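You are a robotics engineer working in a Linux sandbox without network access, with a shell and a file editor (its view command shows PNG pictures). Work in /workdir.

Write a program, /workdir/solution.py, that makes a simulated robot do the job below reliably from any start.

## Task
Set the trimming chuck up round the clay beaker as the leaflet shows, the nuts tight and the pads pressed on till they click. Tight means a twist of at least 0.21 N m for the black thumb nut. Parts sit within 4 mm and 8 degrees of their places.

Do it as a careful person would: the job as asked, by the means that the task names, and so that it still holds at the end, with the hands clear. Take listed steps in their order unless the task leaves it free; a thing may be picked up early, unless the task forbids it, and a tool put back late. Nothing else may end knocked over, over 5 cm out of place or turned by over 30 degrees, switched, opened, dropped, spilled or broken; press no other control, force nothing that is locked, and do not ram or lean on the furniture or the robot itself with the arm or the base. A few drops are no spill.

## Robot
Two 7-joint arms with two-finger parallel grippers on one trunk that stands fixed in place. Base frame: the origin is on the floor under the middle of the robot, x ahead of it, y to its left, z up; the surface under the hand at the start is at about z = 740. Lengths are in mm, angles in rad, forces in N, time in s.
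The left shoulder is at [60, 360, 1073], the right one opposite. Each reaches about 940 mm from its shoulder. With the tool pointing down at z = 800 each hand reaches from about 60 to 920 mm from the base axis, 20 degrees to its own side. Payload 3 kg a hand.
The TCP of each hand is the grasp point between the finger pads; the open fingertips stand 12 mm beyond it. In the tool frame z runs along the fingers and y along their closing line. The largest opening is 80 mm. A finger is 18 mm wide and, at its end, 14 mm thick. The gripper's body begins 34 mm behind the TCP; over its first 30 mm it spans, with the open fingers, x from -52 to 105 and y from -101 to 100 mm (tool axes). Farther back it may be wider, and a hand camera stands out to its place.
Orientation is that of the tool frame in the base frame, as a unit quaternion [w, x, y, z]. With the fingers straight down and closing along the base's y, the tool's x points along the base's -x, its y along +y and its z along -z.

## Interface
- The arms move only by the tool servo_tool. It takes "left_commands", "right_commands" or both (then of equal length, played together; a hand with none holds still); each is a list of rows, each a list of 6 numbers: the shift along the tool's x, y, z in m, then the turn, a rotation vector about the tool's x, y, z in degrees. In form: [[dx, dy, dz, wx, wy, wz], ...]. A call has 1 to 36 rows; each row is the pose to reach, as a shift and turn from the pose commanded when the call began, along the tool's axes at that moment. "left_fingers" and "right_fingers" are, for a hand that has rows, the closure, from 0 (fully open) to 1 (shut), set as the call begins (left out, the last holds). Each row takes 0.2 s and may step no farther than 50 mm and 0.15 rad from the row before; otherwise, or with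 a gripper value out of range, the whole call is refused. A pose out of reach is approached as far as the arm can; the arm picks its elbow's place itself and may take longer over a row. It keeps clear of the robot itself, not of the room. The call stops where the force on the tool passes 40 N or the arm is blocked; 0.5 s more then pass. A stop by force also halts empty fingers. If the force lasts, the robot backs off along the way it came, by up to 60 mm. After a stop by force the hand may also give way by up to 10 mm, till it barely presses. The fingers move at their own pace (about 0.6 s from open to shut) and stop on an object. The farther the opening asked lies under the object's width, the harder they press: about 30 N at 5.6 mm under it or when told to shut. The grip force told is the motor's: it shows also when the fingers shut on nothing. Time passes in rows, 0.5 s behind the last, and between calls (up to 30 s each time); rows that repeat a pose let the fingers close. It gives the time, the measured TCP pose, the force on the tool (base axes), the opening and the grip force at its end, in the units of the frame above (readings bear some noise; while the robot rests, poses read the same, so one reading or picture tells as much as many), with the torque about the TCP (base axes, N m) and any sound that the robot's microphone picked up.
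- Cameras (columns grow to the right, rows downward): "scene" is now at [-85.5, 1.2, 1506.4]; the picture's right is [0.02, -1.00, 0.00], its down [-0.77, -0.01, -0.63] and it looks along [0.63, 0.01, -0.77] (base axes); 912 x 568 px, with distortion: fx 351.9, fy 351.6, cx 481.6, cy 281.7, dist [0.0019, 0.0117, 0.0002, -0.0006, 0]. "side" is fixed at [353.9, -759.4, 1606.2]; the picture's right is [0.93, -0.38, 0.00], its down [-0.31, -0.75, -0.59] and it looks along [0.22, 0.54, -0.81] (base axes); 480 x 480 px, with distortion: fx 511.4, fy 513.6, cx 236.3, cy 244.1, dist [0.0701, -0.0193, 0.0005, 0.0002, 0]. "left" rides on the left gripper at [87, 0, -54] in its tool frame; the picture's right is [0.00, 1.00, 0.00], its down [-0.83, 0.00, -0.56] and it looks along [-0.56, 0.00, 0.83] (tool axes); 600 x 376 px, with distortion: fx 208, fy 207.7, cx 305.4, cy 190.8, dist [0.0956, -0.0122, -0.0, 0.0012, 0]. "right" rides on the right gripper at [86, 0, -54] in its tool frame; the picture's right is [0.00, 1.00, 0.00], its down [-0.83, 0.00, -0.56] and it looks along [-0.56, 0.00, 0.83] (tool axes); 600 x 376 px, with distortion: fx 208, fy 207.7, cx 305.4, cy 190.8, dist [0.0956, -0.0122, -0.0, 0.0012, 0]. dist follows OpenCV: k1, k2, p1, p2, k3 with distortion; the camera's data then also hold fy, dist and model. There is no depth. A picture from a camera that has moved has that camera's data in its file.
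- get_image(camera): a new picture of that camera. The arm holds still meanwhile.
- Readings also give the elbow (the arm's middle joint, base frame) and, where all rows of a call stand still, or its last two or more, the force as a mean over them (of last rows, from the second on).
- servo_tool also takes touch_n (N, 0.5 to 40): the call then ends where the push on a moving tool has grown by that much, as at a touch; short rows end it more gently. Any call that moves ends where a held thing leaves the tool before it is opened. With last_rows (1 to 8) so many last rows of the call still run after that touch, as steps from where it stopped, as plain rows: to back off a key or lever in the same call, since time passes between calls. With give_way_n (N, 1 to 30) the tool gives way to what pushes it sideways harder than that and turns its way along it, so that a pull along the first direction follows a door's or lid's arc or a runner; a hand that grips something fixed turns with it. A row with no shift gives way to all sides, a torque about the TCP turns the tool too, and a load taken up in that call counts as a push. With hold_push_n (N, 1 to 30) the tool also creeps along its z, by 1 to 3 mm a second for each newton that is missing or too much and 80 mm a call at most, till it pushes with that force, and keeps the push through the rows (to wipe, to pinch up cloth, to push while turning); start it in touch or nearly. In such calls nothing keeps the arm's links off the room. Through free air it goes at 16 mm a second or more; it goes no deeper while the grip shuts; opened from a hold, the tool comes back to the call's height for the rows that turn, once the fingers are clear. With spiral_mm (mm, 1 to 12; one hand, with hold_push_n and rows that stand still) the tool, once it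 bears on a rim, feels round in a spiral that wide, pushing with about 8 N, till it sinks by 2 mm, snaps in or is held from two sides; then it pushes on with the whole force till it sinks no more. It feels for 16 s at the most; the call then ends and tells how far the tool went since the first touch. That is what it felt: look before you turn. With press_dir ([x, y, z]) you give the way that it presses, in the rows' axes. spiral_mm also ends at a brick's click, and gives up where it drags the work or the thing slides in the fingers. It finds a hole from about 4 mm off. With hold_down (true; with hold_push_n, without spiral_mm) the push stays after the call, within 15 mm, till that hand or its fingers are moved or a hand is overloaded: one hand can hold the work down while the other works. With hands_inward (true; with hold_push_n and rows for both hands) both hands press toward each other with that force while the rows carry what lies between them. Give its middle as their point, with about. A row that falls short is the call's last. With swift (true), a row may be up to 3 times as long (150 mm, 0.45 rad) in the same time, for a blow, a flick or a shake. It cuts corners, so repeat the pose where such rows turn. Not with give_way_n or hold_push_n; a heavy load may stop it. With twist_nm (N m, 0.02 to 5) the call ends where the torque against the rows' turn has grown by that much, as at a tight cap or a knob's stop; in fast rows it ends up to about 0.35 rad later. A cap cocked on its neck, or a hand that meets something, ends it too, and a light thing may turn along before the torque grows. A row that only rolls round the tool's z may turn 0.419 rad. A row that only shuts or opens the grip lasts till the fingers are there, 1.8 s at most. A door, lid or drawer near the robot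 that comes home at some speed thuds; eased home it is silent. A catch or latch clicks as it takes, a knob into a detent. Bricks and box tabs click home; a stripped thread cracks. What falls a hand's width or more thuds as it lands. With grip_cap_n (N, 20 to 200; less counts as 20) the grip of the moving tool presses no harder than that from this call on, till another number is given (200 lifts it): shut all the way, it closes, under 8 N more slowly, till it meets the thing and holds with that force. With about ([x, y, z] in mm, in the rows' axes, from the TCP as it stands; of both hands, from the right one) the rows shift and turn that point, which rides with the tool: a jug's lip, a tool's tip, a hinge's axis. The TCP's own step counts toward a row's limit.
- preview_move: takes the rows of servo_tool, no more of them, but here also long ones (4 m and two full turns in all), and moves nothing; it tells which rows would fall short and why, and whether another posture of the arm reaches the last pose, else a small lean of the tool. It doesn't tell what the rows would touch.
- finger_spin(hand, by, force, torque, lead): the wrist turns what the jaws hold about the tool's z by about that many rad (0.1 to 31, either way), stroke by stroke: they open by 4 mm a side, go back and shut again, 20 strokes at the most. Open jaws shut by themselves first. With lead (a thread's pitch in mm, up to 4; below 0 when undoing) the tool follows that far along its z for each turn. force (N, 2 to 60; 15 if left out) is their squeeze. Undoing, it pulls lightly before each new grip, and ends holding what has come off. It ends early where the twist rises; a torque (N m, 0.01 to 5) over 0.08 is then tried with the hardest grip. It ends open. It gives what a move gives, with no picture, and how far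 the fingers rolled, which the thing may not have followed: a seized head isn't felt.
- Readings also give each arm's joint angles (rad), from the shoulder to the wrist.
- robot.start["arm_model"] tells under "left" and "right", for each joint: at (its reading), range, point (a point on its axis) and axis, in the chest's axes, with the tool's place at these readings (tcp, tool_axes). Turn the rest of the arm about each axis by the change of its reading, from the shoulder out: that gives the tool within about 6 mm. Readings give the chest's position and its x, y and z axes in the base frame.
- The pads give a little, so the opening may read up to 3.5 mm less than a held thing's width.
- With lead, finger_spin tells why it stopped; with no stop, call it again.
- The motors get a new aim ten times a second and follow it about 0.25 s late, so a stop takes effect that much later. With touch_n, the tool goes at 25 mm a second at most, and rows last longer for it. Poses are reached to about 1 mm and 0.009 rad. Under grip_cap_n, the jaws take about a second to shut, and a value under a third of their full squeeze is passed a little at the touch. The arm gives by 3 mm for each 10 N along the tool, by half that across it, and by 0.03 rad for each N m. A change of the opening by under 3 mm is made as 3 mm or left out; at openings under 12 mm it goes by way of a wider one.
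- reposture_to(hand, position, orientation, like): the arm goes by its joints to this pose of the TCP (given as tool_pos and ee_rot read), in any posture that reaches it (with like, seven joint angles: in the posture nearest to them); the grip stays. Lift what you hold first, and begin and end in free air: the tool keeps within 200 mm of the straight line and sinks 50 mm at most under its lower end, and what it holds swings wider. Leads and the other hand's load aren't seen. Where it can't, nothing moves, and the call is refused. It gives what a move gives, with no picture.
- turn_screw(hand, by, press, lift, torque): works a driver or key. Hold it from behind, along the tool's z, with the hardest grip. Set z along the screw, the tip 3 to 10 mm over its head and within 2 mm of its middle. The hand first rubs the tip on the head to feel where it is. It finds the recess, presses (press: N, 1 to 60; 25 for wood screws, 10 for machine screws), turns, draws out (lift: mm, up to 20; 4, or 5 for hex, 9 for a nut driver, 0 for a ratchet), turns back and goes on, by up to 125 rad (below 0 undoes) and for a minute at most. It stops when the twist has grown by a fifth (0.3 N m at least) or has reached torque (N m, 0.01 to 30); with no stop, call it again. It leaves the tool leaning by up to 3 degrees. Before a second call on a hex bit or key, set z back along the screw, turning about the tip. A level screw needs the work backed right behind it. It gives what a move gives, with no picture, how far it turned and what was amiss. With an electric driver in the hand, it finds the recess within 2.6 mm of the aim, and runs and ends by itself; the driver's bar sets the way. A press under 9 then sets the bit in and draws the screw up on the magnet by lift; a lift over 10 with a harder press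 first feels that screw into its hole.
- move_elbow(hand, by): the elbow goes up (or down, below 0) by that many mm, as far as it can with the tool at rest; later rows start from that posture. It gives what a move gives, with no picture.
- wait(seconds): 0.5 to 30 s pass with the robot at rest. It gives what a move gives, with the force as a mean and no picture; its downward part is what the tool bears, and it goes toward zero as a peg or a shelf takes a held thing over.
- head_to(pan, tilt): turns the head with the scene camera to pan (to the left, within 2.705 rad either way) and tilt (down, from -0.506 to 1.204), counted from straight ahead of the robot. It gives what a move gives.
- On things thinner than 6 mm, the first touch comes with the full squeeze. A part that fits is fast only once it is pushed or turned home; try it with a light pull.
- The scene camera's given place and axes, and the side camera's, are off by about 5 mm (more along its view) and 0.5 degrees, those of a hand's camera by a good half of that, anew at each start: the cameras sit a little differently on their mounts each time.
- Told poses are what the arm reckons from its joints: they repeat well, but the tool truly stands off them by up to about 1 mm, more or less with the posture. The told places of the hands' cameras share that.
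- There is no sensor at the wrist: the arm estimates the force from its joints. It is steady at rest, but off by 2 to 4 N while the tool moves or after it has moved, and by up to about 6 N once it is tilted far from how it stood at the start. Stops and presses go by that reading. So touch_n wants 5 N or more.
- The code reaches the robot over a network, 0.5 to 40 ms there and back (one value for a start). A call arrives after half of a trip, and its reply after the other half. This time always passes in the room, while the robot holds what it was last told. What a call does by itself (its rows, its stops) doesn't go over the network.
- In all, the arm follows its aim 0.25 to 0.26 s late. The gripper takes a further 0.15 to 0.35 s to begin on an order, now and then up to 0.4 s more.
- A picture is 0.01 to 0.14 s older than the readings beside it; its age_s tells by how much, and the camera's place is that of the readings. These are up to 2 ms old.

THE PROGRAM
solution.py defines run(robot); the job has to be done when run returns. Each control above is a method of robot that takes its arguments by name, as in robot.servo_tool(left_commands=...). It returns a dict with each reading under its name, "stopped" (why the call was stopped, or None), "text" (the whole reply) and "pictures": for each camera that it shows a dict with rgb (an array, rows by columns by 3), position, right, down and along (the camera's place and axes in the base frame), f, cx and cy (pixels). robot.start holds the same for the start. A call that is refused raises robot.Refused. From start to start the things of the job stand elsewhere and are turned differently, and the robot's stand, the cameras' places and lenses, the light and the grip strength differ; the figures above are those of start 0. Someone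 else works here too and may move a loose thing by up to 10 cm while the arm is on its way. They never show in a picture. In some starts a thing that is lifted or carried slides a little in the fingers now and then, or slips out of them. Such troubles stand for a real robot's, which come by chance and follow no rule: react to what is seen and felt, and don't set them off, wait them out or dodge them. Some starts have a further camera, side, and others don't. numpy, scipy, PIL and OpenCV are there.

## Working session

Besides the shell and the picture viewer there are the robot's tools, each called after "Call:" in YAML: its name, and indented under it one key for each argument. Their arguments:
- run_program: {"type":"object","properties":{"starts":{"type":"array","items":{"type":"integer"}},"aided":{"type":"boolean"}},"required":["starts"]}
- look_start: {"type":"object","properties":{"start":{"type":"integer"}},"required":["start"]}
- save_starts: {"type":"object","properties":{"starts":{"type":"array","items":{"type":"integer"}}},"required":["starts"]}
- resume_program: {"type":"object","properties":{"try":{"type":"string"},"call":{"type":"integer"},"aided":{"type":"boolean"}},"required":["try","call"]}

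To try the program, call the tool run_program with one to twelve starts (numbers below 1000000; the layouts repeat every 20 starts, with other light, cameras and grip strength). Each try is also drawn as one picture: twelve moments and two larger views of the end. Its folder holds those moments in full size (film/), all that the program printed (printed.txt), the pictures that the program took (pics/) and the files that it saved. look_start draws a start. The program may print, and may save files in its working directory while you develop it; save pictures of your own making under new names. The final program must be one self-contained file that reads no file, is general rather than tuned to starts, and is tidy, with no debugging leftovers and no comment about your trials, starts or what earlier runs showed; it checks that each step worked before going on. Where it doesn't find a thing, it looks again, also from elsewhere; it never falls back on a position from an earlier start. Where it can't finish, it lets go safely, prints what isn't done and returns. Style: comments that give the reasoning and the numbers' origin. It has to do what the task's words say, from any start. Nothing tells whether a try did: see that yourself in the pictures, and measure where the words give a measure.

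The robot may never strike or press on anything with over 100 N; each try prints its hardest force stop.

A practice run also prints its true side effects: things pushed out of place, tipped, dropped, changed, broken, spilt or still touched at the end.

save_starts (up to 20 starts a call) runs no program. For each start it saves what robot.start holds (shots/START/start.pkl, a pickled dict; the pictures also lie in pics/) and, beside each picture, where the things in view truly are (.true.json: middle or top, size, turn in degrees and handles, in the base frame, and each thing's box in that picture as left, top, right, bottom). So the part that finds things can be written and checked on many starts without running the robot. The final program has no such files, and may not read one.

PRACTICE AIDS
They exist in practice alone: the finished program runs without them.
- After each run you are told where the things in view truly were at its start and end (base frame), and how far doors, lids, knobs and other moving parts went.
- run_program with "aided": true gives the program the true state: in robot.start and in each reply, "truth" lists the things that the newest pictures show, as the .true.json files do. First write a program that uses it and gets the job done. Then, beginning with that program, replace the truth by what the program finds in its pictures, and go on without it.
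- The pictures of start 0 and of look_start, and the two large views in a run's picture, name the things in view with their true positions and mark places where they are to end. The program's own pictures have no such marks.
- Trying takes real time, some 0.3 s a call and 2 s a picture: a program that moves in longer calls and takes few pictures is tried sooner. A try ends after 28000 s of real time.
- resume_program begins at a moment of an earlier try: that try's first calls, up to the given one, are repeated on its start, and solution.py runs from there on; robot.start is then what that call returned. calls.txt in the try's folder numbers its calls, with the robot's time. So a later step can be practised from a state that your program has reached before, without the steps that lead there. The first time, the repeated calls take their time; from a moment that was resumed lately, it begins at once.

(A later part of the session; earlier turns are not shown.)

```bash
cd /workdir; cat src/70_looking.py; cat tmp/reinsp.py tmp/m3.py
```

```text
# ----------------------------------------------------------------------------
# Getting about and keeping track of things
# ----------------------------------------------------------------------------

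class Unfinished(Exception):
    """The job can't be carried on."""


class Lookout:
    SEARCH_ORDER = JAW, PAD, SPINNER, MAT, CONE, BEAKER, NUT, POST, WASHER  # the plainest colours first
    OVER_ALL = PLATE_TOP + POST.shape.high[2] + 8  # above whatever may stand on the bench unseen

    def __init__(self, robot):
        self.robot, self.arms, self.bench = robot, [Arm(robot, side) for side in ('left', 'right')], None

    def park(self, arm):
        """Beside the work and over the leaflet's height, out of the way of the other arm and the head's camera."""
        place = np.array([380, 580 * arm.sign, HIGH])
        if np.linalg.norm(arm.tool[:3, 3] - place) > 20:
            self.fly(arm, pose(place, DOWN))

    def travel(self, arm, goal, opening=None):
        for other in self.arms:
            if other is not arm:
                self.park(other)
        try:
            self.fly(arm, goal, opening)
        except Bumped:
            self.bench.note_bump(goal)
            raise

    def fly(self, arm, goal, opening=None):
        """Straight up, across and straight down; across as low as leaves 18 mm of room and an easy posture all the way."""
        skin, obstacles = arm.skin(max(arm.opening, opening or 0)), self.bench.obstacles() if self.bench else []
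        floor, row_shift = (self.OVER_ALL, arm.ROW_SHIFT) if np.linalg.norm((goal - arm.tool)[:2, 3]) > 70 else (0, GENTLE)

        def clear(tool):
            points = to_world(tool, skin)
            return points[:, 2].min() > floor and clearance(points, obstacles, 19) > 18

        for height in np.arange(min(arm.tool[2, 3], goal[2, 3], 1000), HIGH, 10):
            start, end = (shifted(tool, max(height - tool[2, 3], 0) * Z) for tool in (arm.tool, goal))
            way = [start, *arm.path(start, end, 20)]
            if clear(end) and all(map(clear, way)) and all(arm.posture(tool) is not None for tool in way[::3]):
                break
        try:
            if start[2, 3] > arm.tool[2, 3] + 1:
                arm.move(start, row_shift=25)
            arm.move(end, opening, row_shift)
            arm.raise_elbow()
            flipped = arm.joints[5] < 0
        except Stuck:
            flipped = True
        if flipped:
            arm.unwind(end)
            arm.move(end, opening, GENTLE)
        if end[2, 3] > goal[2, 3] + 1:
            arm.move(goal, row_shift=GENTLE, touch_n=15)

    def look_from(self, arm, tool, opening=FULL_OPENING):
        self.travel(arm, tool, opening)
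        arm.play([arm.tool] * 2)  # a picture is a little older than its pose, so the arm comes to rest first
        return arm.look()

    def look_at_chuck(self, arm, *more):
        """A picture in which the plate, and the fitted parts named, are measured anew."""
        bench, view = self.bench, arm.look()
        screens = bench.things(bench.plate) + ([arm.held()] if arm.load else [])
        stiffness = springs((2, 2, 0.5), (0.1, 0.1, 1))
        plate = fit(bench.plate, [view], stiffness, screens)
        if agreement(plate, [view], screens) < 0.3:
            far = fit(bench.plate, [view], springs((10, 10, 0.5), (0.1, 0.1, 5)), screens, reaches=(14, 9, 6, 4, 3, 2, 1.3, 1))
            plate = max(plate, far, key=lambda body: agreement(body, [view], screens))
        bench.move_plate(plate.frame)
        for body in more:
            if body in bench.fitted:
                others = [other for other in screens + [bench.plate] if other is not body]
                body.frame = fit(body, [view], springs(*PLAY.get(body.kind, SNUG)), others).frame
        return view

    def get_bearings(self):
        """Finds the plate and what stands round the board, and learns how each hand's camera sits."""
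        for arm in self.arms:
            self.park(arm)
        for pan, tilt in ((0, 0.885), (0.25, 0.8), (-0.25, 0.97)):
            self.robot.head_to(pan=pan, tilt=tilt)
            scene = View(self.robot.get_image(camera='scene')['pictures']['scene'])
            score, rough = find_plate([scene], (400, -250), (850, 250))
            if score > 0.5:
                break
        else:
            raise Unfinished('the chuck plate is not to be seen')
        scene.white, self.bench = white_of(scene, rough), Bench(rough)
        self.bench.note_bystanders(scene)
        for arm in self.arms:
            plate = self.calibrate(arm)
        scene.frame, self.bench = shifted(scene.frame, plate.middle - rough.middle), Bench(plate)
        self.bench.note_bystanders(scene)
        self.bench.loose += self.bench.stowed(POST) + self.bench.stowed(WASHER)

    def calibrate(self, arm):
        middle = self.bench.plate.frame[:2, 3]
        for height, more in ((890, 0), (910, 25), (890, -25)):
            views = [self.look_from(arm, pose((*middle + (x, y * arm.sign), height), attitude(yaw * arm.sign + more)), opening)
                     for x, y, yaw, opening in ((0, 20, 0, 80), (-10, -10, -70, 40), (-10, 0, 40, 8))]
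            _, plate = find_plate(views, middle - 40, middle + 40)
            if plate:
                mount, plate = calibrate(views, arm.told_mount, plate)
                if agreement(plate, views) > 0.35:
                    arm.mount, arm.white = mount, white_of(views[0], plate)
                    return plate
        raise Unfinished(f'the {arm.side} camera does not show the chuck plate clearly')

    def survey(self, shift):
        """Views of the whole bench, nearly straight down from 290 mm, and closer ones of the chuck once work has begun."""
        views, board = [], self.bench.board
        for arm in sorted(self.arms, key=lambda arm: arm.tool[2, 3]):
            tool = pose(to_world(board, (10, 0, 175)) + shift / 3, attitude(-90 * arm.sign))
            if self.bench.fitted and arm.posture(tool) is not None:
                self.travel(arm, tool, FULL_OPENING)
                arm.play([arm.tool] * 2)
                views.append(self.look_at_chuck(arm))
            for x, y in ((-140, 120), (-10, 300), (-140, 380)):
                tool = pose(to_world(board, (x, y * arm.sign, 278)) + shift, attitude(0, 20)) @ pose(-arm.mount[:3, 3])
                if arm.posture(tool) is not None:
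                    views.append(self.look_from(arm, tool))
        return views

    def take_stock(self):
        """Searches for the parts whose places aren't known, from other viewpoints each time, and looks at each closely."""
        bench, ruled_out = self.bench, collections.defaultdict(list)
        rounds = ((0, 0, 0), 0, 0.43), ((70, -70, 0), 0, 0.43), ((30, 80, 20), 110, 0.36), ((110, -30, 0), 140, 0.3)
        for shift, wider, enough in rounds:
            low, high = bench.board[:2, 3] + (-225, -520 - wider), bench.board[:2, 3] + (200 + wider, 560 + wider)
            wanted = [kind for kind in self.SEARCH_ORDER for _ in range(bench.missing(kind))]
            views = self.survey(np.array(shift)) if wanted else []
            for kind in wanted:
                score, part = likeliest_part(bench, kind, views, low, high, ruled_out[kind])
                if score > 0.25:
                    part.least_score = enough
                    bench.loose.append(part)
            while unchecked := [part for part in bench.loose if not part.checked]:
                # The beaker is tall enough to be in the way of a close look, so it is made sure of first.
                hand = min((arm.tool[:3, 3] for arm in self.arms), key=lambda place: place[2])
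                part = min(unchecked, key=lambda body: (body.kind is not BEAKER, np.linalg.norm(body.middle - hand)))
                if self.inspect(part) < JUST_LEFT:
                    ruled_out[part.kind].append(part.middle)
                if part.kind is BEAKER and bench.missing(BEAKER):
                    break
        return True

    def inspect(self, part, *other_guesses):
        """Measures a loose part in two close views, and forgets it if they don't bear it out. Gives its score."""
        views = [self.look_from(arm, tool) for arm, tool in plan_looks(self.bench, self.arms, part)]
        if not views:  # it is out of reach
            self.bench.loose.remove(part)
            return 0
        search = Search(self.bench, part.kind, views, self.bench.things(part), part.middle[2])
        score, seen = search.part_at(part.middle, also=[part, *other_guesses])
        if part.kind.reversible and seen.axis @ (Z if part.either_way else part.axis) < 0:
            seen = reversed_pose(seen, X)
        part.checked = True
        if score > part.least_score:
            part.frame, part.least_score = search.measured(seen).frame, np.clip(0.75 * score, JUST_LEFT, part.least_score)
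        else:
            self.bench.loose.remove(part)
        return score
"""re-run logged inspections with the current sources; prints differences"""
from insp import *
tot=0; T=0; D=[]
for run in sum((sorted(glob.glob(f'runs/{p}*')) for p in sys.argv[1:]),[]):
    run=run[5:]
    for kind,es,sc,mid,t in inspections(run,os.environ.get('K') and os.environ['K'].split(',')):
        V=[view_of(e) for e in es]; B=bench_of(es[-1]); part=min((b for b in B.loose if b.kind is kind),key=lambda b:np.linalg.norm(b.middle-mid)); t0=time.time()
        S=Search(B,kind,V,B.things(part),part.middle[2]); s,b=S.part_at(part.middle,[part]); b=S.measured(b); T+=time.time()-t0; tot+=1; D.append(s-sc)
        tt=angle(b.axis,Z); dt=abs(tt-t) if not kind.reversible else min(abs(tt-t),abs(180-tt-t))
        if max(s,sc)>0.4 and (abs(s-sc)>0.06 or np.linalg.norm(b.middle-mid)>1.5 or dt>6):
            tr=min((x for x in es[-1]['truth'] or [] if 'centre' in x),key=lambda x:np.linalg.norm(x['centre']-mid),default=None)
            print(run[-8:],es[-1]['n'],kind.name,f'{sc:.2f}>{s:.2f}',mid,(b.middle-mid).round(1),f't{t}>{tt:.0f}',tr and np.linalg.norm(tr['centre']-mid)<20 and ((tr['centre']-mid).round(),tr['tilt']) or '',flush=True)
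print(tot,'inspections',f'{T/tot:.1f}s each, mean change {np.mean(D):.3f}')
from insp import *
for i,(kind,es,sc,mid,t) in enumerate(inspections('030_start60',['beaker'])):
    if i>1: break
    V=[view_of(e) for e in es]; B=bench_of(es[-1]); part=near(B,mid); S=Search(B,kind,V,B.things(part),part.middle[2])
    d=lambda b:f'{b.middle.round()} {b.axis.round(2)} ov{S.overlap(b,V):.2f} ed{agreement(b,V,S.others,coarse=True):.2f} sc{S.score(b,V):.2f}'
    print('prior',d(part)); place=part.middle
    for _ in range(2):
        guesses = sorted(B.guesses(kind, place), key=lambda body: -S.overlap(body, V))
        standing = {(round(body.axis[2], 2), round(body.middle[2] / 6)): body for body in guesses[::-1]}
        guesses = [S.centred(body, V) for body in dict.fromkeys([*standing.values(), *guesses[:5]])]
        place = max(guesses, key=lambda body: S.overlap(body, V)).middle
    for g in guesses: print('  ',d(g),'->',d(S.refined(g,V)))
    p=np.array([(429,346,768),(421,340,769)][i]); b=Body(kind.shape,pose(p,swing(Z,Y))@pose(-kind.shape.middle),kind); print('true',d(b),d(S.refined(b,V)))
    print('centred true',d(S.centred(b,V)))
    if i==0: montage([np.dstack([255*S.patches(b,v)[0],255*S.patches(b,v)[1],0*S.patches(b,v)[1]]).astype(np.uint8)[::-1,::-1] for v in V]+[np.dstack([255*np.uint8(S.masks[v])]*3)[::-1,::-1] for v in V],'tmp/a.png',4,260)
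```

```bash
cd /workdir; cat src/80_job.py
```

```text
# ----------------------------------------------------------------------------
# The job
# ----------------------------------------------------------------------------

class Place:
    """Where a part goes: its pose on a host, and how far over that its foot first meets something."""

    def __init__(self, kind, host, local, depth):
        self.kind, self.host, self.local, self.depth = kind, host, local, depth

    @property
    def frame(self):
        """The part comes straight down to the mouth, even where the host leans a little."""
        mouth = to_world(self.host.frame, self.local[:3, 3] + self.depth * Z)
        return pose(mouth - self.depth * Z, turn(Z, heading(self.host.frame[:3, 0])) @ self.local[:3, :3])

    def holds(self, part):
        """Every place guides its part, so one that is close by, upright and at the right height is in it."""
        off = (part.frame - self.frame)[:3, 3]
        return abs(off[2]) < 3 and np.linalg.norm(off) < 6 and angle(part.axis, Z) < 8


THREAD_PITCH, THREAD_LENGTH = 1.25, 7.0  # a nut drops over the stud's tip, and is then screwed down this far
TIGHT_LAG = np.degrees(0.03 * 0.21) + 0.3  # the wrist gives by 0.03 rad for each N m, and has some play besides
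# How far the play in its seat lets a fitted part shift (mm) and turn (degrees), about the base axes.
PLAY = {JAW: ((1, 1, 0.2), (0.2, 0.2, 1.5)), POST: ((1.5, 1.5, 0.3), (2, 2, 0.1)), PAD: ((2, 2, 1), (2, 2, 0.1)),
        BEAKER: ((1.5, 1.5, 0.5), (1, 1, 0.1)), SPINNER: ((1.5, 1.5, 0.7), (1, 1, 0.1))}
SNUG = (0.7, 0.7, 1), (1.5, 1.5, 0.1)


def centred_hold(tool, part):
    """The part's pose in the tool frame once the pads have squared it to themselves and pushed it to the middle."""
    local = inverse(tool) @ part.frame
    flat = part.kind is JAW or abs(local[1, 2]) > 0.7
    across = local[:3, np.abs(local[1, :3]).argmax()] if flat else unit(Y - local[:3, 2] * local[1, 2])
    local = pose(rotation=swing(across * np.sign(across[1]), Y)) @ local
    return shifted(local, -to_world(local, part.shape.middle) * Y)


class Job(Lookout):

    def set_up_chuck(self):
        """The leaflet's steps 2 to 10. Heights count from the plate: mat 12, jaw 18, washer 4, beaker 82 to its recess."""
        self.get_bearings()
        self.persist(self.take_stock)
        self.persist(self.set_aside, self.may_topple)
        plate = self.bench.plate
        # The far station leaves the least choice of grips, so it gets the first choice of parts.
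        stations = sorted(STATIONS, key=lambda station: -(plate.frame @ station)[0, 0])

        def on_pin(kind, height, depth=None):
            return Place(kind, plate, pose((SEAT + height) * Z), depth or PIN_HEIGHT - SEAT - height)

        def on_studs(kind, height, hole=0.0):
            return [Place(kind, plate, station @ pose((STUD_CIRCLE - hole, 0, SEAT + height)), STUD_HEIGHT - SEAT - height)
                    for station in stations]

        self.fit_part(on_pin(MAT, 0))
        self.fit_part(on_pin(CONE, 12))
        jaws = [self.fit_part(place) for place in on_studs(JAW, 0, JAW_STUD_HOLE)]
        for place in on_studs(WASHER, 18):
            self.fit_part(place)
        for place in on_studs(NUT, 22 + THREAD_LENGTH):
            self.persist(self.tighten, self.fit_part(place), place)
        holes = [Place(POST, jaw, pose(JAW_POST_HOLE * X), 18) for jaw in jaws]
        posts = [self.fit_part(hole) for hole in holes]
        for post, hole in zip(posts, holes):
            self.fit_pad(post, hole)
        beaker = self.fit_part(on_pin(BEAKER, 12, depth=68))  # the pads' tops are the first that it could meet
        self.fit_part(Place(SPINNER, beaker, pose(82 * Z), 6))

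    def persist(self, step, *arguments):
        """Repeats a step till it gives a result. After a mishap the hands are emptied and lost parts are sought."""
        troubled = False
        for _ in range(20):
            try:
                if troubled:
                    self.empty_hands()
                    self.take_stock()
                    troubled = False
                if result := step(*arguments):
                    return result
            except (Mishap, self.robot.Refused) as mishap:
                print(f'Trying again: {mishap}.')
                troubled = True
        raise Unfinished('a step has not come off in twenty moves')

    def may_topple(self, part):
        """Whether it is the beaker and stands over the board's edge, from where it could roll off the bench."""
        return part.kind is BEAKER and abs(part.axis[2]) > 0.7 and 0.1 < np.mean(self.bench.ground(part.skin) < BOARD_TOP) < 0.9

    def set_aside(self, condition):
        """Moves the loose parts that meet the condition to free spots on the board."""
        for part in list(filter(condition, self.bench.loose)):
            if plan := next(plans_to_stand(self.bench, self.arms, part, shunned=[self.bench.plate]), None):
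                self.take(plan)
                self.lay_down(plan)
        return True

    def fit_part(self, place):
        return self.persist(self.move_toward, place)

    def fit_pad(self, post, hole):
        """A post's ends look alike, but a pad catches on only one. So without a click, the post is turned over."""
        for _ in range(4):
            place = Place(PAD, post, pose(55 * Z), 15)
            pad = self.fit_part(place)
            for _ in range(2):
                self.persist(self.press_pad, pad)
            if self.heard_click():
                return
            print('The pad has not clicked, so its post is turned over.')
            self.bench.loosen(pad)
            self.persist(self.set_aside, place.holds)
            self.bench.loosen(post)
            post.frame, post.either_way = reversed_pose(post, X).frame, False
            post = self.fit_part(hole)
        raise Unfinished('a pad does not click')

    def move_toward(self, place):
        """One move with a part: to the place, which gives the fitted part, or one that makes that possible."""
        bench, kind = self.bench, place.kind
        parts = [body for body in bench.loose if body.kind is kind]
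        if not parts:
            self.take_stock()
            parts = [body for body in bench.loose if body.kind is kind]
        if not parts:
            raise Unfinished(f'no {kind.name} is to be found')
        for part in filter(place.holds, parts):
            bench.loose.remove(part)
            bench.fitted.append(part)
            return part
        # One that has fallen on the chuck would be in the way of the others.
        parts = [part for part in parts if bench.ground(part.middle) > PLATE_TOP] or parts
        plans = [plan for part in parts if (plan := plan_either_way(bench, self.arms, part, place.frame))]
        if plans:
            plan = min(plans, key=lambda plan: plan.cost)
            spin = inverse(place.frame) @ plan.frame
            self.take(plan)
            self.put(plan.arm, place, spin)
            return self.confirm(plan.arm, place)
        plan = next(plans_to_prepare(bench, self.arms, parts, place.frame), None)
        if plan is None:
            if min(bench.misses_at(part.middle) for part in parts) >= 3:
                raise Unfinished(f'the {kind.name} lies where it can not be gripped')
            for part in parts:  # it may have been seen wrongly, so it is sought anew, with less trust in this place
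                bench.loose.remove(part)
                bench.failed_poses += [pose(part.middle)] * 3
            raise Mishap(f'the {kind.name} can not be gripped where it seems to lie')
        self.take(plan)
        self.lay_down(plan)
        return None

    def take(self, plan):
        """Picks a part up, after a last look at whether it is still there."""
        arm, part, kind = plan.arm, plan.part, plan.part.kind
        back = unit(Z - plan.pick[:3, 1] * plan.pick[2, 1])  # upward between the pads
        above = (part.skin[:, 2].max() + 24 - plan.pick[2, 3]) * back

        def back_off():
            self.bench.failed_poses.append(plan.pick)
            part.checked = False
            arm.grip(plan.opening)
            arm.lift(above[2])

        try:
            view, others = self.look_from(arm, shifted(plan.pick, above), plan.opening), self.bench.things(part)
        except Mishap:
            back_off()
            raise
        seen = fit(part, [view], springs((1.5, 1.5, 0.3), (0.7, 0.7, 2)), others)
        expected = Body(part.shape, part.frame)
        if Search(self.bench, kind, [view], others, part.middle[2]).score(seen, [view]) < part.least_score:
            self.inspect(part)
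            if part not in self.bench.loose or expected.distance(part.skin).max() > 3:
                raise Mishap(f'the {kind.name} is not where it was')
            seen = Body(part.shape, shifted(expected.frame, part.middle - expected.middle))
            self.travel(arm, shifted(plan.pick, above), plan.opening)
        pick, part.frame = seen.frame @ inverse(expected.frame) @ plan.pick, seen.frame
        if kind is POST:
            pick = shifted(pick, -1.5 * Z)  # one that lies is so low that the fingertips had better graze the ground

        arm.trim(shifted(pick, above - 6 * back))
        touched = arm.play(arm.path(arm.tool, pick, 5), touch_n=9)
        if np.linalg.norm((arm.tool - pick)[:3, 3]) > 3:
            back_off()
            self.bench.note_bump(pick)
            raise Mishap(f'the fingers met something on their way to the {kind.name}')
        if not touched:
            arm.trim(pick)
        arm.grip(0, grip_cap_n=20 if kind is BEAKER else 200)  # the beaker is of unfired clay
        # The opening reads up to 3.5 mm under the width of what is held, and rubber gives 3 mm more.
        if not -2 < width_of(part, pick) - arm.opening < (7.5 if kind is PAD else 4.5):
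            back_off()
            raise Mishap(f'the fingers did not get round the {kind.name}')
        self.bench.loose.remove(part)
        arm.load = Body(part.shape, centred_hold(arm.tool, part), kind)
        for either in self.arms:
            either.heard.clear()
        arm.lift(26)

    def measure_hold(self, arm, view, missed):
        """The part may have slid down or swung between the pads, but it can't have moved across them."""
        held, across = arm.held(), view.tool[:3, 1]
        # A post's polished tip hardly shows, so a swing is believed only once it has missed its hole.
        swings = range(-18, 19, 6) if missed or held.kind is not POST else (0,)
        if held.kind is PAD:  # the rubber gives in the grip
            held.shape = Shape(Squashed(*PAD.shape.solids, arm.load.frame[1, :3], min(arm.opening / PAD.width, 1)))
        down = unit(across * across[2] - Z)
        stiffness = springs((0.8, 0.5, 1.2), (0.5, 2, 0.5), np.column_stack([np.cross(across, down), across, down]))
        best = fit(held, [view], stiffness)
        starts = [Body(held.shape, moved(held.frame, np.r_[slide * down, swung * across], view.tool[:3, 3]), held.kind)
                  for slide in np.arange(0, 13, 2) for swung in swings]
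        starts.sort(key=lambda body: -agreement(body, [view], coarse=True, slack=1.5))
        rival = max((fit(body, [view], stiffness, reaches=(2, 1.3, 1)) for body in starts[:6]),
                    key=lambda body: agreement(body, [view]))
        if agreement(rival, [view]) > agreement(best, [view]) + 0.07:
            best = rival
        holds = arm.load.frame, inverse(view.tool) @ best.frame
        if np.linalg.norm((best.frame - held.frame)[:3, 3]) > 1:
            # An edge behind the part may pass for its own, so such a change must show against another background too.
            arm.lift(10)
            arm.play([arm.tool])
            view = arm.look()
            before, after = (agreement(Body(held.shape, view.tool @ hold), [view]) for hold in holds)
            if after < before + 0.05:
                return
        arm.load.frame = holds[1]

    def put(self, arm, place, spin=np.eye(4)):
        """Brings the held part down to the place and lets it go."""
        def goal(height):
            return shifted(place.frame @ spin @ inverse(arm.load.frame), height * Z)

        over = goal(place.depth + 16)
        try:
            self.travel(arm, over)
            self.lower(arm, place, goal)
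        except Slipped:
            if np.linalg.norm((arm.tool - over)[:2, 3]) > 8:  # else it may well have dropped home
                raise
        arm.load = None
        arm.grip(max(place.kind.width, arm.opening) + RELEASE)
        arm.lift(30)

    def lower(self, arm, place, goal):
        """Aims by the hand's camera and feels the part home. `goal` gives the tool's pose for a height over the place."""
        def left():
            return arm.tool[2, 3] - goal(0)[2, 3]

        # The fingertips may land first; from up to 7 mm the part then drops home by itself.
        home = min(7.5, max(place.depth / 2, 3))
        for missed in range(5):
            for _ in range(3):
                arm.play([arm.tool])
                self.measure_hold(arm, self.look_at_chuck(arm, place.host), missed)
                if np.linalg.norm(strain_of(arm.tool, goal(place.depth + 4), np.zeros(3))) < 2.5:
                    break
                arm.move(goal(place.depth + 4), row_shift=6, touch_n=12)
            arm.trim(goal(place.depth + 3))
            before = np.inf
            while before - 2 > left() > 1:  # a press varies in pace and drifts aside, so it is renewed while it makes way
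                before = left()
                arm.press(goal(before), 7, before / 10 + 1.5)
            if left() > home and place.depth:
                arm.press(arm.tool, 8, 7, spiral_mm=3)
            if left() < home:
                return
            arm.lift(max(place.depth + 8 - left(), 5))
        raise Mishap(f'the {place.kind.name} does not go home')

    def confirm(self, arm, place):
        """Looks whether the part that has just left the fingers sits in its place, and gives it if so."""
        kind = place.kind
        arm.play([arm.tool] * 2, min(kind.width + 25, FULL_OPENING))
        view, others = self.look_at_chuck(arm), self.bench.things()
        stiffness = springs(*PLAY.get(kind, SNUG))
        bodies = [fit(Body(kind.shape, shifted(place.frame, height * Z), kind), [view], stiffness, others)
                  for height in np.arange(0, place.depth + 4, 3.5)]
        scores = [agreement(body, [view], others) - 0.08 * (index > 0) for index, body in enumerate(bodies)]
        part = bodies[np.argmax(scores)]
        if max(scores) < 0.42 or not place.holds(part):  # a part gives 0.45 or more, a vacant place about 0.2
            self.bench.loose.append(bodies[0])
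            self.inspect(*bodies, *jammed_parts(kind, shifted(place.frame, place.depth * Z)))
            raise Mishap(f'the {kind.name} is not plainly in its place')
        self.bench.fitted.append(part)
        return part

    def lay_down(self, plan):
        self.put(plan.arm, Place(plan.part.kind, Body(None, np.eye(4)), plan.frame, 0))
        part = outcome(self.bench, plan)
        part.either_way, part.least_score = plan.part.either_way, JUST_LEFT
        self.bench.loose.append(part)
        self.inspect(part)

    def empty_hands(self):
        for arm in self.arms:
            if arm.tool[2, 3] < self.OVER_ALL:
                arm.lift(20)
            if arm.load:
                part = arm.held()
                spots = free_spots(self.bench, part, ())
                rotations = [UPRIGHT] * (part.kind is not POST) + [on_side(part), part.frame[:3, :3]]
                plan = next((plan for rotation in rotations
                             for plan in plans_to_lay_down(self.bench, arm, part, arm.tool, arm.opening, rotation, spots)), None)
                if plan is None:
                    raise Unfinished(f'there is no room to put the {part.kind.name} down')
                self.lay_down(plan)

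    def tighten(self, nut, place):
        """Screws the nut down stroke by stroke, till the wrist's give shows that it is tight."""
        def foot():
            return shifted(place.frame, -THREAD_LENGTH * Z)[:3, 3]

        strokes = plan_strokes(self.bench, self.arms, nut, foot())
        if strokes is None:
            raise Unfinished('no hand can turn the thumb nut')
        arm, pitch, first, last = strokes
        opened = NUT.width + 10

        def grip_at(yaw, sunk=0.0):
            return nut_grip(foot() - sunk * Z, yaw, pitch)

        def yaw_now():
            return first + (heading(arm.tool[:3, 1]) - 90 - first + 260) % 360 - 260

        def take_hold():
            arm.trim(grip_at(first))
            arm.grip(0, grip_cap_n=200)
            if not -4.5 < arm.opening - NUT.width < 2:
                arm.grip(opened)
                raise Mishap('the fingers missed the thumb nut')

        def let_go():
            turns.append(first - yaw_now())
            arm.grip(opened)
            arm.play([grip_at(yaw) for yaw in np.linspace(yaw_now(), first, int(abs(turns[-1]) / 8) + 2)[1:]])

        def spin():
            """One quick stroke. Gives whether the twist seemed to rise; that reading is too rough to be relied on."""
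            take_hold()
            # Half a millimetre of push helps the thread to catch.
            rows = [grip_at(yaw, 0.5 + THREAD_PITCH * (first - yaw) / 360) for yaw in np.arange(first - 8, last - 1, -8)]
            stopped = arm.play(rows, twist_nm=0.3)
            let_go()
            return stopped

        def nudge():
            """Turns on by three degrees, and gives by how much the wrist stayed behind."""
            before = yaw_now()
            arm.play([pose(arm.tool[:3, 3], turn(Z, -3) @ arm.tool[:3, :3])] * 2)
            return 3 - (before - yaw_now())

        def resists():
            """One slow stroke. Gives whether the wrist fell behind. The pads may slip, so it goes on for five firm steps."""
            take_hold()
            lag = firm_steps = 0
            while firm_steps < 5 and yaw_now() > max(last, first - 60):
                lag = max(lag + nudge(), 0)
                firm_steps += lag >= TIGHT_LAG
            let_go()
            return firm_steps > 0

        self.travel(arm, grip_at(first, -30), opened)
        arm.play([arm.tool])
        self.look_at_chuck(arm)
        arm.move(grip_at(first), row_shift=5, touch_n=9)
        turns, whole = [], 360 * THREAD_LENGTH / THREAD_PITCH
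        while not ((spin() or sum(turns) > 1.1 * whole) and resists() and resists()):
            if sum(turns) > 2 * whole or len(turns) > 100:
                arm.lift(30)
                raise Mishap('the thumb nut does not get tight')
        arm.lift(30)
        arm.play([arm.tool] * 2, 60)
        view, others = self.look_at_chuck(arm), self.bench.things(nut)
        bodies = [fit(Body(NUT.shape, pose(foot() + height * Z), NUT), [view], springs(*SNUG), others) for height in (0, 3, 6)]
        nut.frame = max(bodies, key=lambda body: agreement(body, [view], others)).frame
        if nut.frame[2, 3] > foot()[2] + 2.5:
            raise Mishap('the thumb nut is stiff before it is down')
        return True

    def heard_click(self):
        """Whether anything has clicked since a part was last picked up."""
        return any('snap' in sound or 'click' in sound for arm in self.arms for sound in arm.heard)

    def press_pad(self, pad):
        """Presses the pad down with shut fingertips, harder and harder till it clicks. That may take 25 N."""
        if not self.heard_click():
            arm, tool = plan_push(self.bench, self.arms, pad.top)
            self.travel(arm, shifted(tool, 20 * Z), 0)
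            arm.move(shifted(tool, 4 * Z), row_shift=6)
            arm.trim(shifted(tool, 2 * Z))
            for force in (14, 20, 25, 30, 30):
                if not self.heard_click():
                    arm.press(arm.tool, force, 3)
            arm.lift(25)
        return True

    def finish(self):
        self.empty_hands()
        for arm in self.arms:
            self.park(arm)


def run(robot):
    job = Job(robot)
    try:
        job.set_up_chuck()
        print('The chuck is set up.')
    except Exception as reason:  # whatever it is, the hands still have to be emptied and cleared
        fitted = collections.Counter(body.kind.name for body in job.bench.fitted) if job.bench else {}
        print(f'Not finished: {reason}. Fitted so far: {dict(fitted)}.')
    try:
        job.finish()
    except Exception as reason:
        print(f'The hands could not be cleared: {reason}.')
```

```bash
cd /workdir; cat tmp/insp.py; cat vw.py; cat t_find.py; cat tmp/sub.py; cat dbg.py
```

```text
from vw import *
import re
def inspections(run,names=None):
    """(kind, entries of the two views, logged score, logged middle, tilt)"""
    E=loadv(run); L=open(f'runs/{run}/log.txt').read().split('\n'); pics=[]
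    for l in L:
        if '. pic' in l: pics.append(int(l[:4]))
        m=re.match(r'\s*(\d+)\s+= (-?[\d.]+) ([a-z ]+)\[(.*?)\] t(\d+)',l)
        if m and (not names or m.group(3) in names) and all(n in E for n in pics[-2:]):
            yield KINDS[m.group(3)],[E[n] for n in pics[-2:]],float(m.group(2)),np.array(m.group(4).split(),float),int(m.group(5))
from dev import *
KINDS={k.name:k for k in (MAT,CONE,JAW,WASHER,NUT,POST,PAD,BEAKER,SPINNER)}
def loadv(run):
    out={}
    for name in sorted(glob.glob(f'runs/{run}/views*.pkl')):
        f=open(name,'rb')
        while True:
            try: e=pickle.load(f)
            except Exception: break
            out[e['n']]=e
    out=dict(sorted(out.items()))
    return out
def view_of(e):
    p=dict(e['pic'],rgb=cv2.imdecode(e['jpg'],1)); return View(p,told_camera(p)@inverse(e['told']),e['mount'],e['opening'],e['white'])
def bench_of(e):
    B=Bench(Body(PLATE,e['board'])); B.plate.frame=e['plate']; B.bystanders=[Body(LEAFLET,f) for f in e.get('by',())]
    B.loose=[Body(KINDS[n].shape,f,KINDS[n]) for n,f in e['loose']]; B.fitted=[Body(KINDS[n].shape,f,KINDS[n]) for n,f in e['fitted']]; return B
def held_of(e,v): return Body(KINDS[e['load'][0]].shape,v.tool@e['load'][1],KINDS[e['load'][0]])
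def near(B,p): return min(B.loose+B.fitted,key=lambda b:np.linalg.norm(b.middle-p))
def montage(ims,out,cols=4,h=260):
    ims=[cv2.resize(i,(int(i.shape[1]*h/i.shape[0]),h)) for i in ims]; rows=[np.hstack(ims[i:i+cols]) for i in range(0,len(ims),cols)]; w=max(r.shape[1] for r in rows)
    cv2.imwrite(out,np.vstack([np.pad(r,((0,0),(0,w-r.shape[1]),(0,0))) for r in rows]))
def crop(v,b,img=None,pad=25):
    uv=v.project(to_world(b.frame,b.shape.edges()[:,:3])); lo=np.maximum(uv.min(0)-pad,0).astype(int); hi=np.minimum(uv.max(0)+pad,v.size).astype(int)
    im=v.rgb[...,::-1] if img is None else np.repeat((255*img).astype(np.uint8)[...,None],3,2)
    return im[lo[1]:hi[1],lo[0]:hi[0]][::-1,::-1].copy()
from dev import *
WORD={MAT:'mat',CONE:'cone',JAW:'jaw',WASHER:'washer',NUT:'nut',POST:'post',PAD:'pad',BEAKER:'beaker',SPINNER:'spinner'}
def scene_of(s):
    V=[]
    for h in('left','right'):
        d,vs=views(s,h); w=white_of([v for v in vs if v.tag=='plate'][0],Body(PLATE,MO[s,h][1]))
        for v in vs: v.white=w
        V+=vs
    B=Bench(Body(PLATE,MO[s,'left'][1])); v=View([e for e in d['log'] if e['cam']=='scene'][0]['pic'])
    _,p=find_plate([v],B.board[:2,3]-40,B.board[:2,3]+40); v.frame=shifted(v.frame,B.plate.frame[:3,3]-p.frame[:3,3]); v.white=white_of(v,B.plate); B.note_bystanders(v)
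    return d,B,V
if __name__=='__main__':
  for s in map(int,sys.argv[1:]):
    d,B,V=scene_of(s); S=[v for v in V if v.tag in('survey','plate')]; t0=time.time(); o=''
    B.loose=[Body(POST.shape,B.board@pose(p),POST) for p in RACK_HOLES]+[Body(WASHER.shape,B.board@pose(p)@pose(12*Z),WASHER) for p in PEGS]
    for k in(JAW,PAD,SPINNER,MAT,CONE,BEAKER,NUT):
        o+=' '+WORD[k][:3]+' '
        for i in range(k.count):
            x,b=likeliest_part(B,k,S,B.board[:2,3]+(-225,-520),B.board[:2,3]+(200,560)); B.loose.append(b); o+=f'{100*x:.0f},'
    for t in d['truth'][1:]:
        bs=[b for b in B.loose if t['name'].endswith(WORD[b.kind])]
        if not bs: o+=' MISS '+t['name']; continue
        b=min(bs,key=lambda b:np.linalg.norm(b.middle-t['centre'])); e=np.linalg.norm(b.middle-t['centre']); tl=angle(b.axis,Z)
        ye=abs((heading(b.frame[:3,0])-t['yaw']+180)%360-180) if b.kind is JAW else 0
        if e>2.5 or abs(tl-t['tilt'])>6 or ye>5: o+=f" !{WORD[b.kind]} e{e:.0f} tilt {tl:.0f}/{t['tilt']} y{ye:.0f}"
    print(s,f'{time.time()-t0:.0f}s',o,[(WORD[b.kind],round(angle(b.axis,Z))) for b in B.loose if b.kind in(NUT,PAD) and angle(b.axis,Z)>8],flush=True)
    pickle.dump([(WORD[b.kind],b.frame) for b in B.loose],open(f'data/found{s}.pkl','wb'))
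def sub(f,a,b):
    f='/workdir/src/'+f; s=open(f).read(); assert s.count(a)==1,(f,a,s.count(a)); open(f,'w').write(s.replace(a,b))


# ---- development logging (not part of the final program)
import sys as _sys, time as _time, pickle as _pickle
np.set_printoptions(precision=1,suppress=True,linewidth=200)
_LOG=open('log.txt','w'); _N=[0,0]; _ST={'depth':0,'truth':None}
def log(*a): print(f'{_N[0]:4d}'+' '*_ST['depth'],*a,file=_LOG,flush=True)
def _nm(x):
    if isinstance(x,Plan): return f'{x.arm.side} {x.part.kind.name} at {x.part.middle} cost {x.cost:.1f} lean {angle(x.pick[:3,2],-Z):.0f} b {angle((inverse(x.part.frame)@x.pick)[:3,2],-Z):.0f} open {x.opening} to {x.frame[:3,3]}'
    if isinstance(x,Body): return f'{x.kind.name if x.kind else "-"}{x.middle} t{angle(x.axis,Z):.0f}'
    if isinstance(x,Arm): return x.side
    if isinstance(x,Place): return f'{x.kind.name}@{x.frame[:3,3]}'
    if isinstance(x,(float,np.floating)): return f'{x:.2f}'
    if isinstance(x,(View,np.ndarray)): return ''
    return str(x)[:60]
def _wrap(cls,name):
    f=getattr(cls,name)
    def g(self,*a,**k):
        log('>',name,*map(_nm,a)); _ST['depth']+=1; t=_time.process_time()
        try:
            r=f(self,*a,**k)
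            if r is not None: log('=',_nm(r),*([_nm(a[0])] if name=='inspect' else []),*_AG[:4]); _AG.clear()
            return r
        except Exception as e: log('!!',repr(e),*_AG[:6]); _AG.clear(); raise
        finally: _ST['depth']-=1
    setattr(cls,name,g)
for _n in ('take_stock','inspect','calibrate'): _wrap(Lookout,_n)
for _n in ('move_toward','take','put','confirm','tighten','press_pad','fit_pad','set_aside','lay_down'): _wrap(Job,_n)
def _tight(self,nut,place,f=Job.tighten):
    _ST['st']=[]
    try: return f(self,nut,place)
    finally: log('strokes',''.join(_ST['st']),'nut z',nut.frame[2,3].round(1))
Job.tighten=_tight
def _look(self,arm,*more,f=Job.look_at_chuck):
    b=[x.frame.copy() for x in (self.bench.plate,*more) if x.shape]; v=f(self,arm,*more); B=self.bench
    o=B.things()+([arm.held()] if arm.load else [])
    log('chuck',*[f'{x.kind.name if x.kind else "plate"} {strain_of(x.frame,f0,x.shape.middle)} a{agreement(x,[v],[y for y in o if y is not x]):.2f}' for x,f0 in zip(dict.fromkeys(x for x in (B.plate,*more) if x.shape),b)])
    return v
Job.look_at_chuck=_look
def _hold(self,arm,view,missed,f=Job.measure_hold):
    b=arm.load.frame; f(self,arm,view,missed); h=arm.held(); t=''
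    if h.kind is PAD: h.shape=Shape(Squashed(*PAD.shape.solids, arm.load.frame[1, :3], min(arm.opening / PAD.width, 1)))
    if _ST['truth']:
        c=min(_ST['truth'],key=lambda t:np.linalg.norm(h.middle-t.get('centre',(0,0,0)))); t=f"truth {h.middle-c['centre']} tilt {angle(h.axis,Z):.1f}/{c.get('tilt')}" if np.linalg.norm(h.middle-c['centre'])<15 else ''
    log('hold',strain_of(arm.load.frame,b,h.shape.middle),f'a{agreement(h,[view]):.2f}',t)
Job.measure_hold=_hold
def _score(self,body,views,f=Search.score):
    r=f(self,body,views)
    if _sys._getframe(1).f_code.co_name=='take': log('last look',f'{r:.2f}',_nm(body))
    return r
Search.score=_score
_AG=[]
def _agree(*a,f=agreement,**k):
    r=f(*a,**k); n=[_sys._getframe(i).f_code.co_name for i in (1,2)]
    if n[0]=='confirm' or n[0]=='<listcomp>' and n[1]=='confirm' or 'tighten' in n and n[0]=='<lambda>' or n[0]=='calibrate': _AG.append(f'{r:.2f}@{a[0].frame[2,3]:.0f}')
    return r
agreement=_agree
class _Robot:
    def __init__(s,r): s.r=r; s.start=r.start; s.Refused=r.Refused
    def __getattr__(s,name):
        def g(**k):
            _N[0]+=1
            r=getattr(s.r,name)(**k)
            if 'truth' in r: _ST['truth']=r['truth']
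            if name=='get_image':
                _N[1]+=1; h=k['camera']; p=r['pictures'][h]
                if h!='scene' and _ST.get('job'):
                    J=_ST['job']; a=J.arms[h=='right']; B=J.bench
                    if _N[1]%80==0: _ST['pk']=open(f'views{_N[1]}.pkl','wb')
                    _pickle.dump(dict(by=[b.frame for b in B.bystanders if b.shape is LEAFLET],pic={x:y for x,y in p.items() if x!='rgb'},jpg=cv2.imencode('.png',np.asarray(p['rgb']))[1],side=h,mount=a.mount,told=a.told_mount,white=a.white,opening=a.opening,truth=r.get('truth'),
                        load=a.load and (a.load.kind.name,a.load.frame),plate=B.plate.frame,board=B.board,loose=[(b.kind.name,b.frame) for b in B.loose],fitted=[(b.kind.name,b.frame) for b in B.fitted],n=_N[0]),_ST['pk']); _ST['pk'].flush()
                log('. pic',_N[1],h); return r
            h='left' if 'left_commands' in k or k.get('hand')=='left' else 'right'
            ex=[l[:150] for l in r['text'].split('\n') if l.startswith(('heard','stopped')) or 'spiral' in l or 'short' in l or 'touch' in l]
            o={x:(round(y,2) if isinstance(y,float) else y) for x,y in k.items() if not x.endswith('commands') and x!='press_dir'}
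            if 'twist_nm' in k: _ST.setdefault('st',[]).append('S' if r['stopped'] else '-')
            if name!='head_to': log('.',name[:5],h[0],len(k.get(h+'_commands',[])),f"t{r['t']:.0f}",np.array(r[h+'_tool_pos']),'F',np.array(r[h+'_force']),f"Tz{r[h+'_torque'][2]:.2f} w{r[h+'_opening']} y{heading(qp(r[h+'_ee_rot'])[:,1])-90:.2f}",o or '',ex or '')
            return r
        return g
def qp(q): return Rotation.from_quat([*q[1:],q[0]]).as_matrix()
def _init(self,robot,f=Lookout.__init__): f(self,robot); _ST['job']=self; _ST['pk']=open('views.pkl','wb')
Lookout.__init__=_init
def run(robot,f=run):
    t=_time.process_time()
    f(_Robot(robot)); print('calls',_N,'cpu',round(_time.process_time()-t))
def _setup(self,f=Job.set_up_chuck):
    import traceback
    try: f(self)
    except Exception as e:
        if not isinstance(e,(Unfinished,Mishap)): print('CRASH',traceback.format_exc()[-700:])
        raise
Job.set_up_chuck=_setup
```

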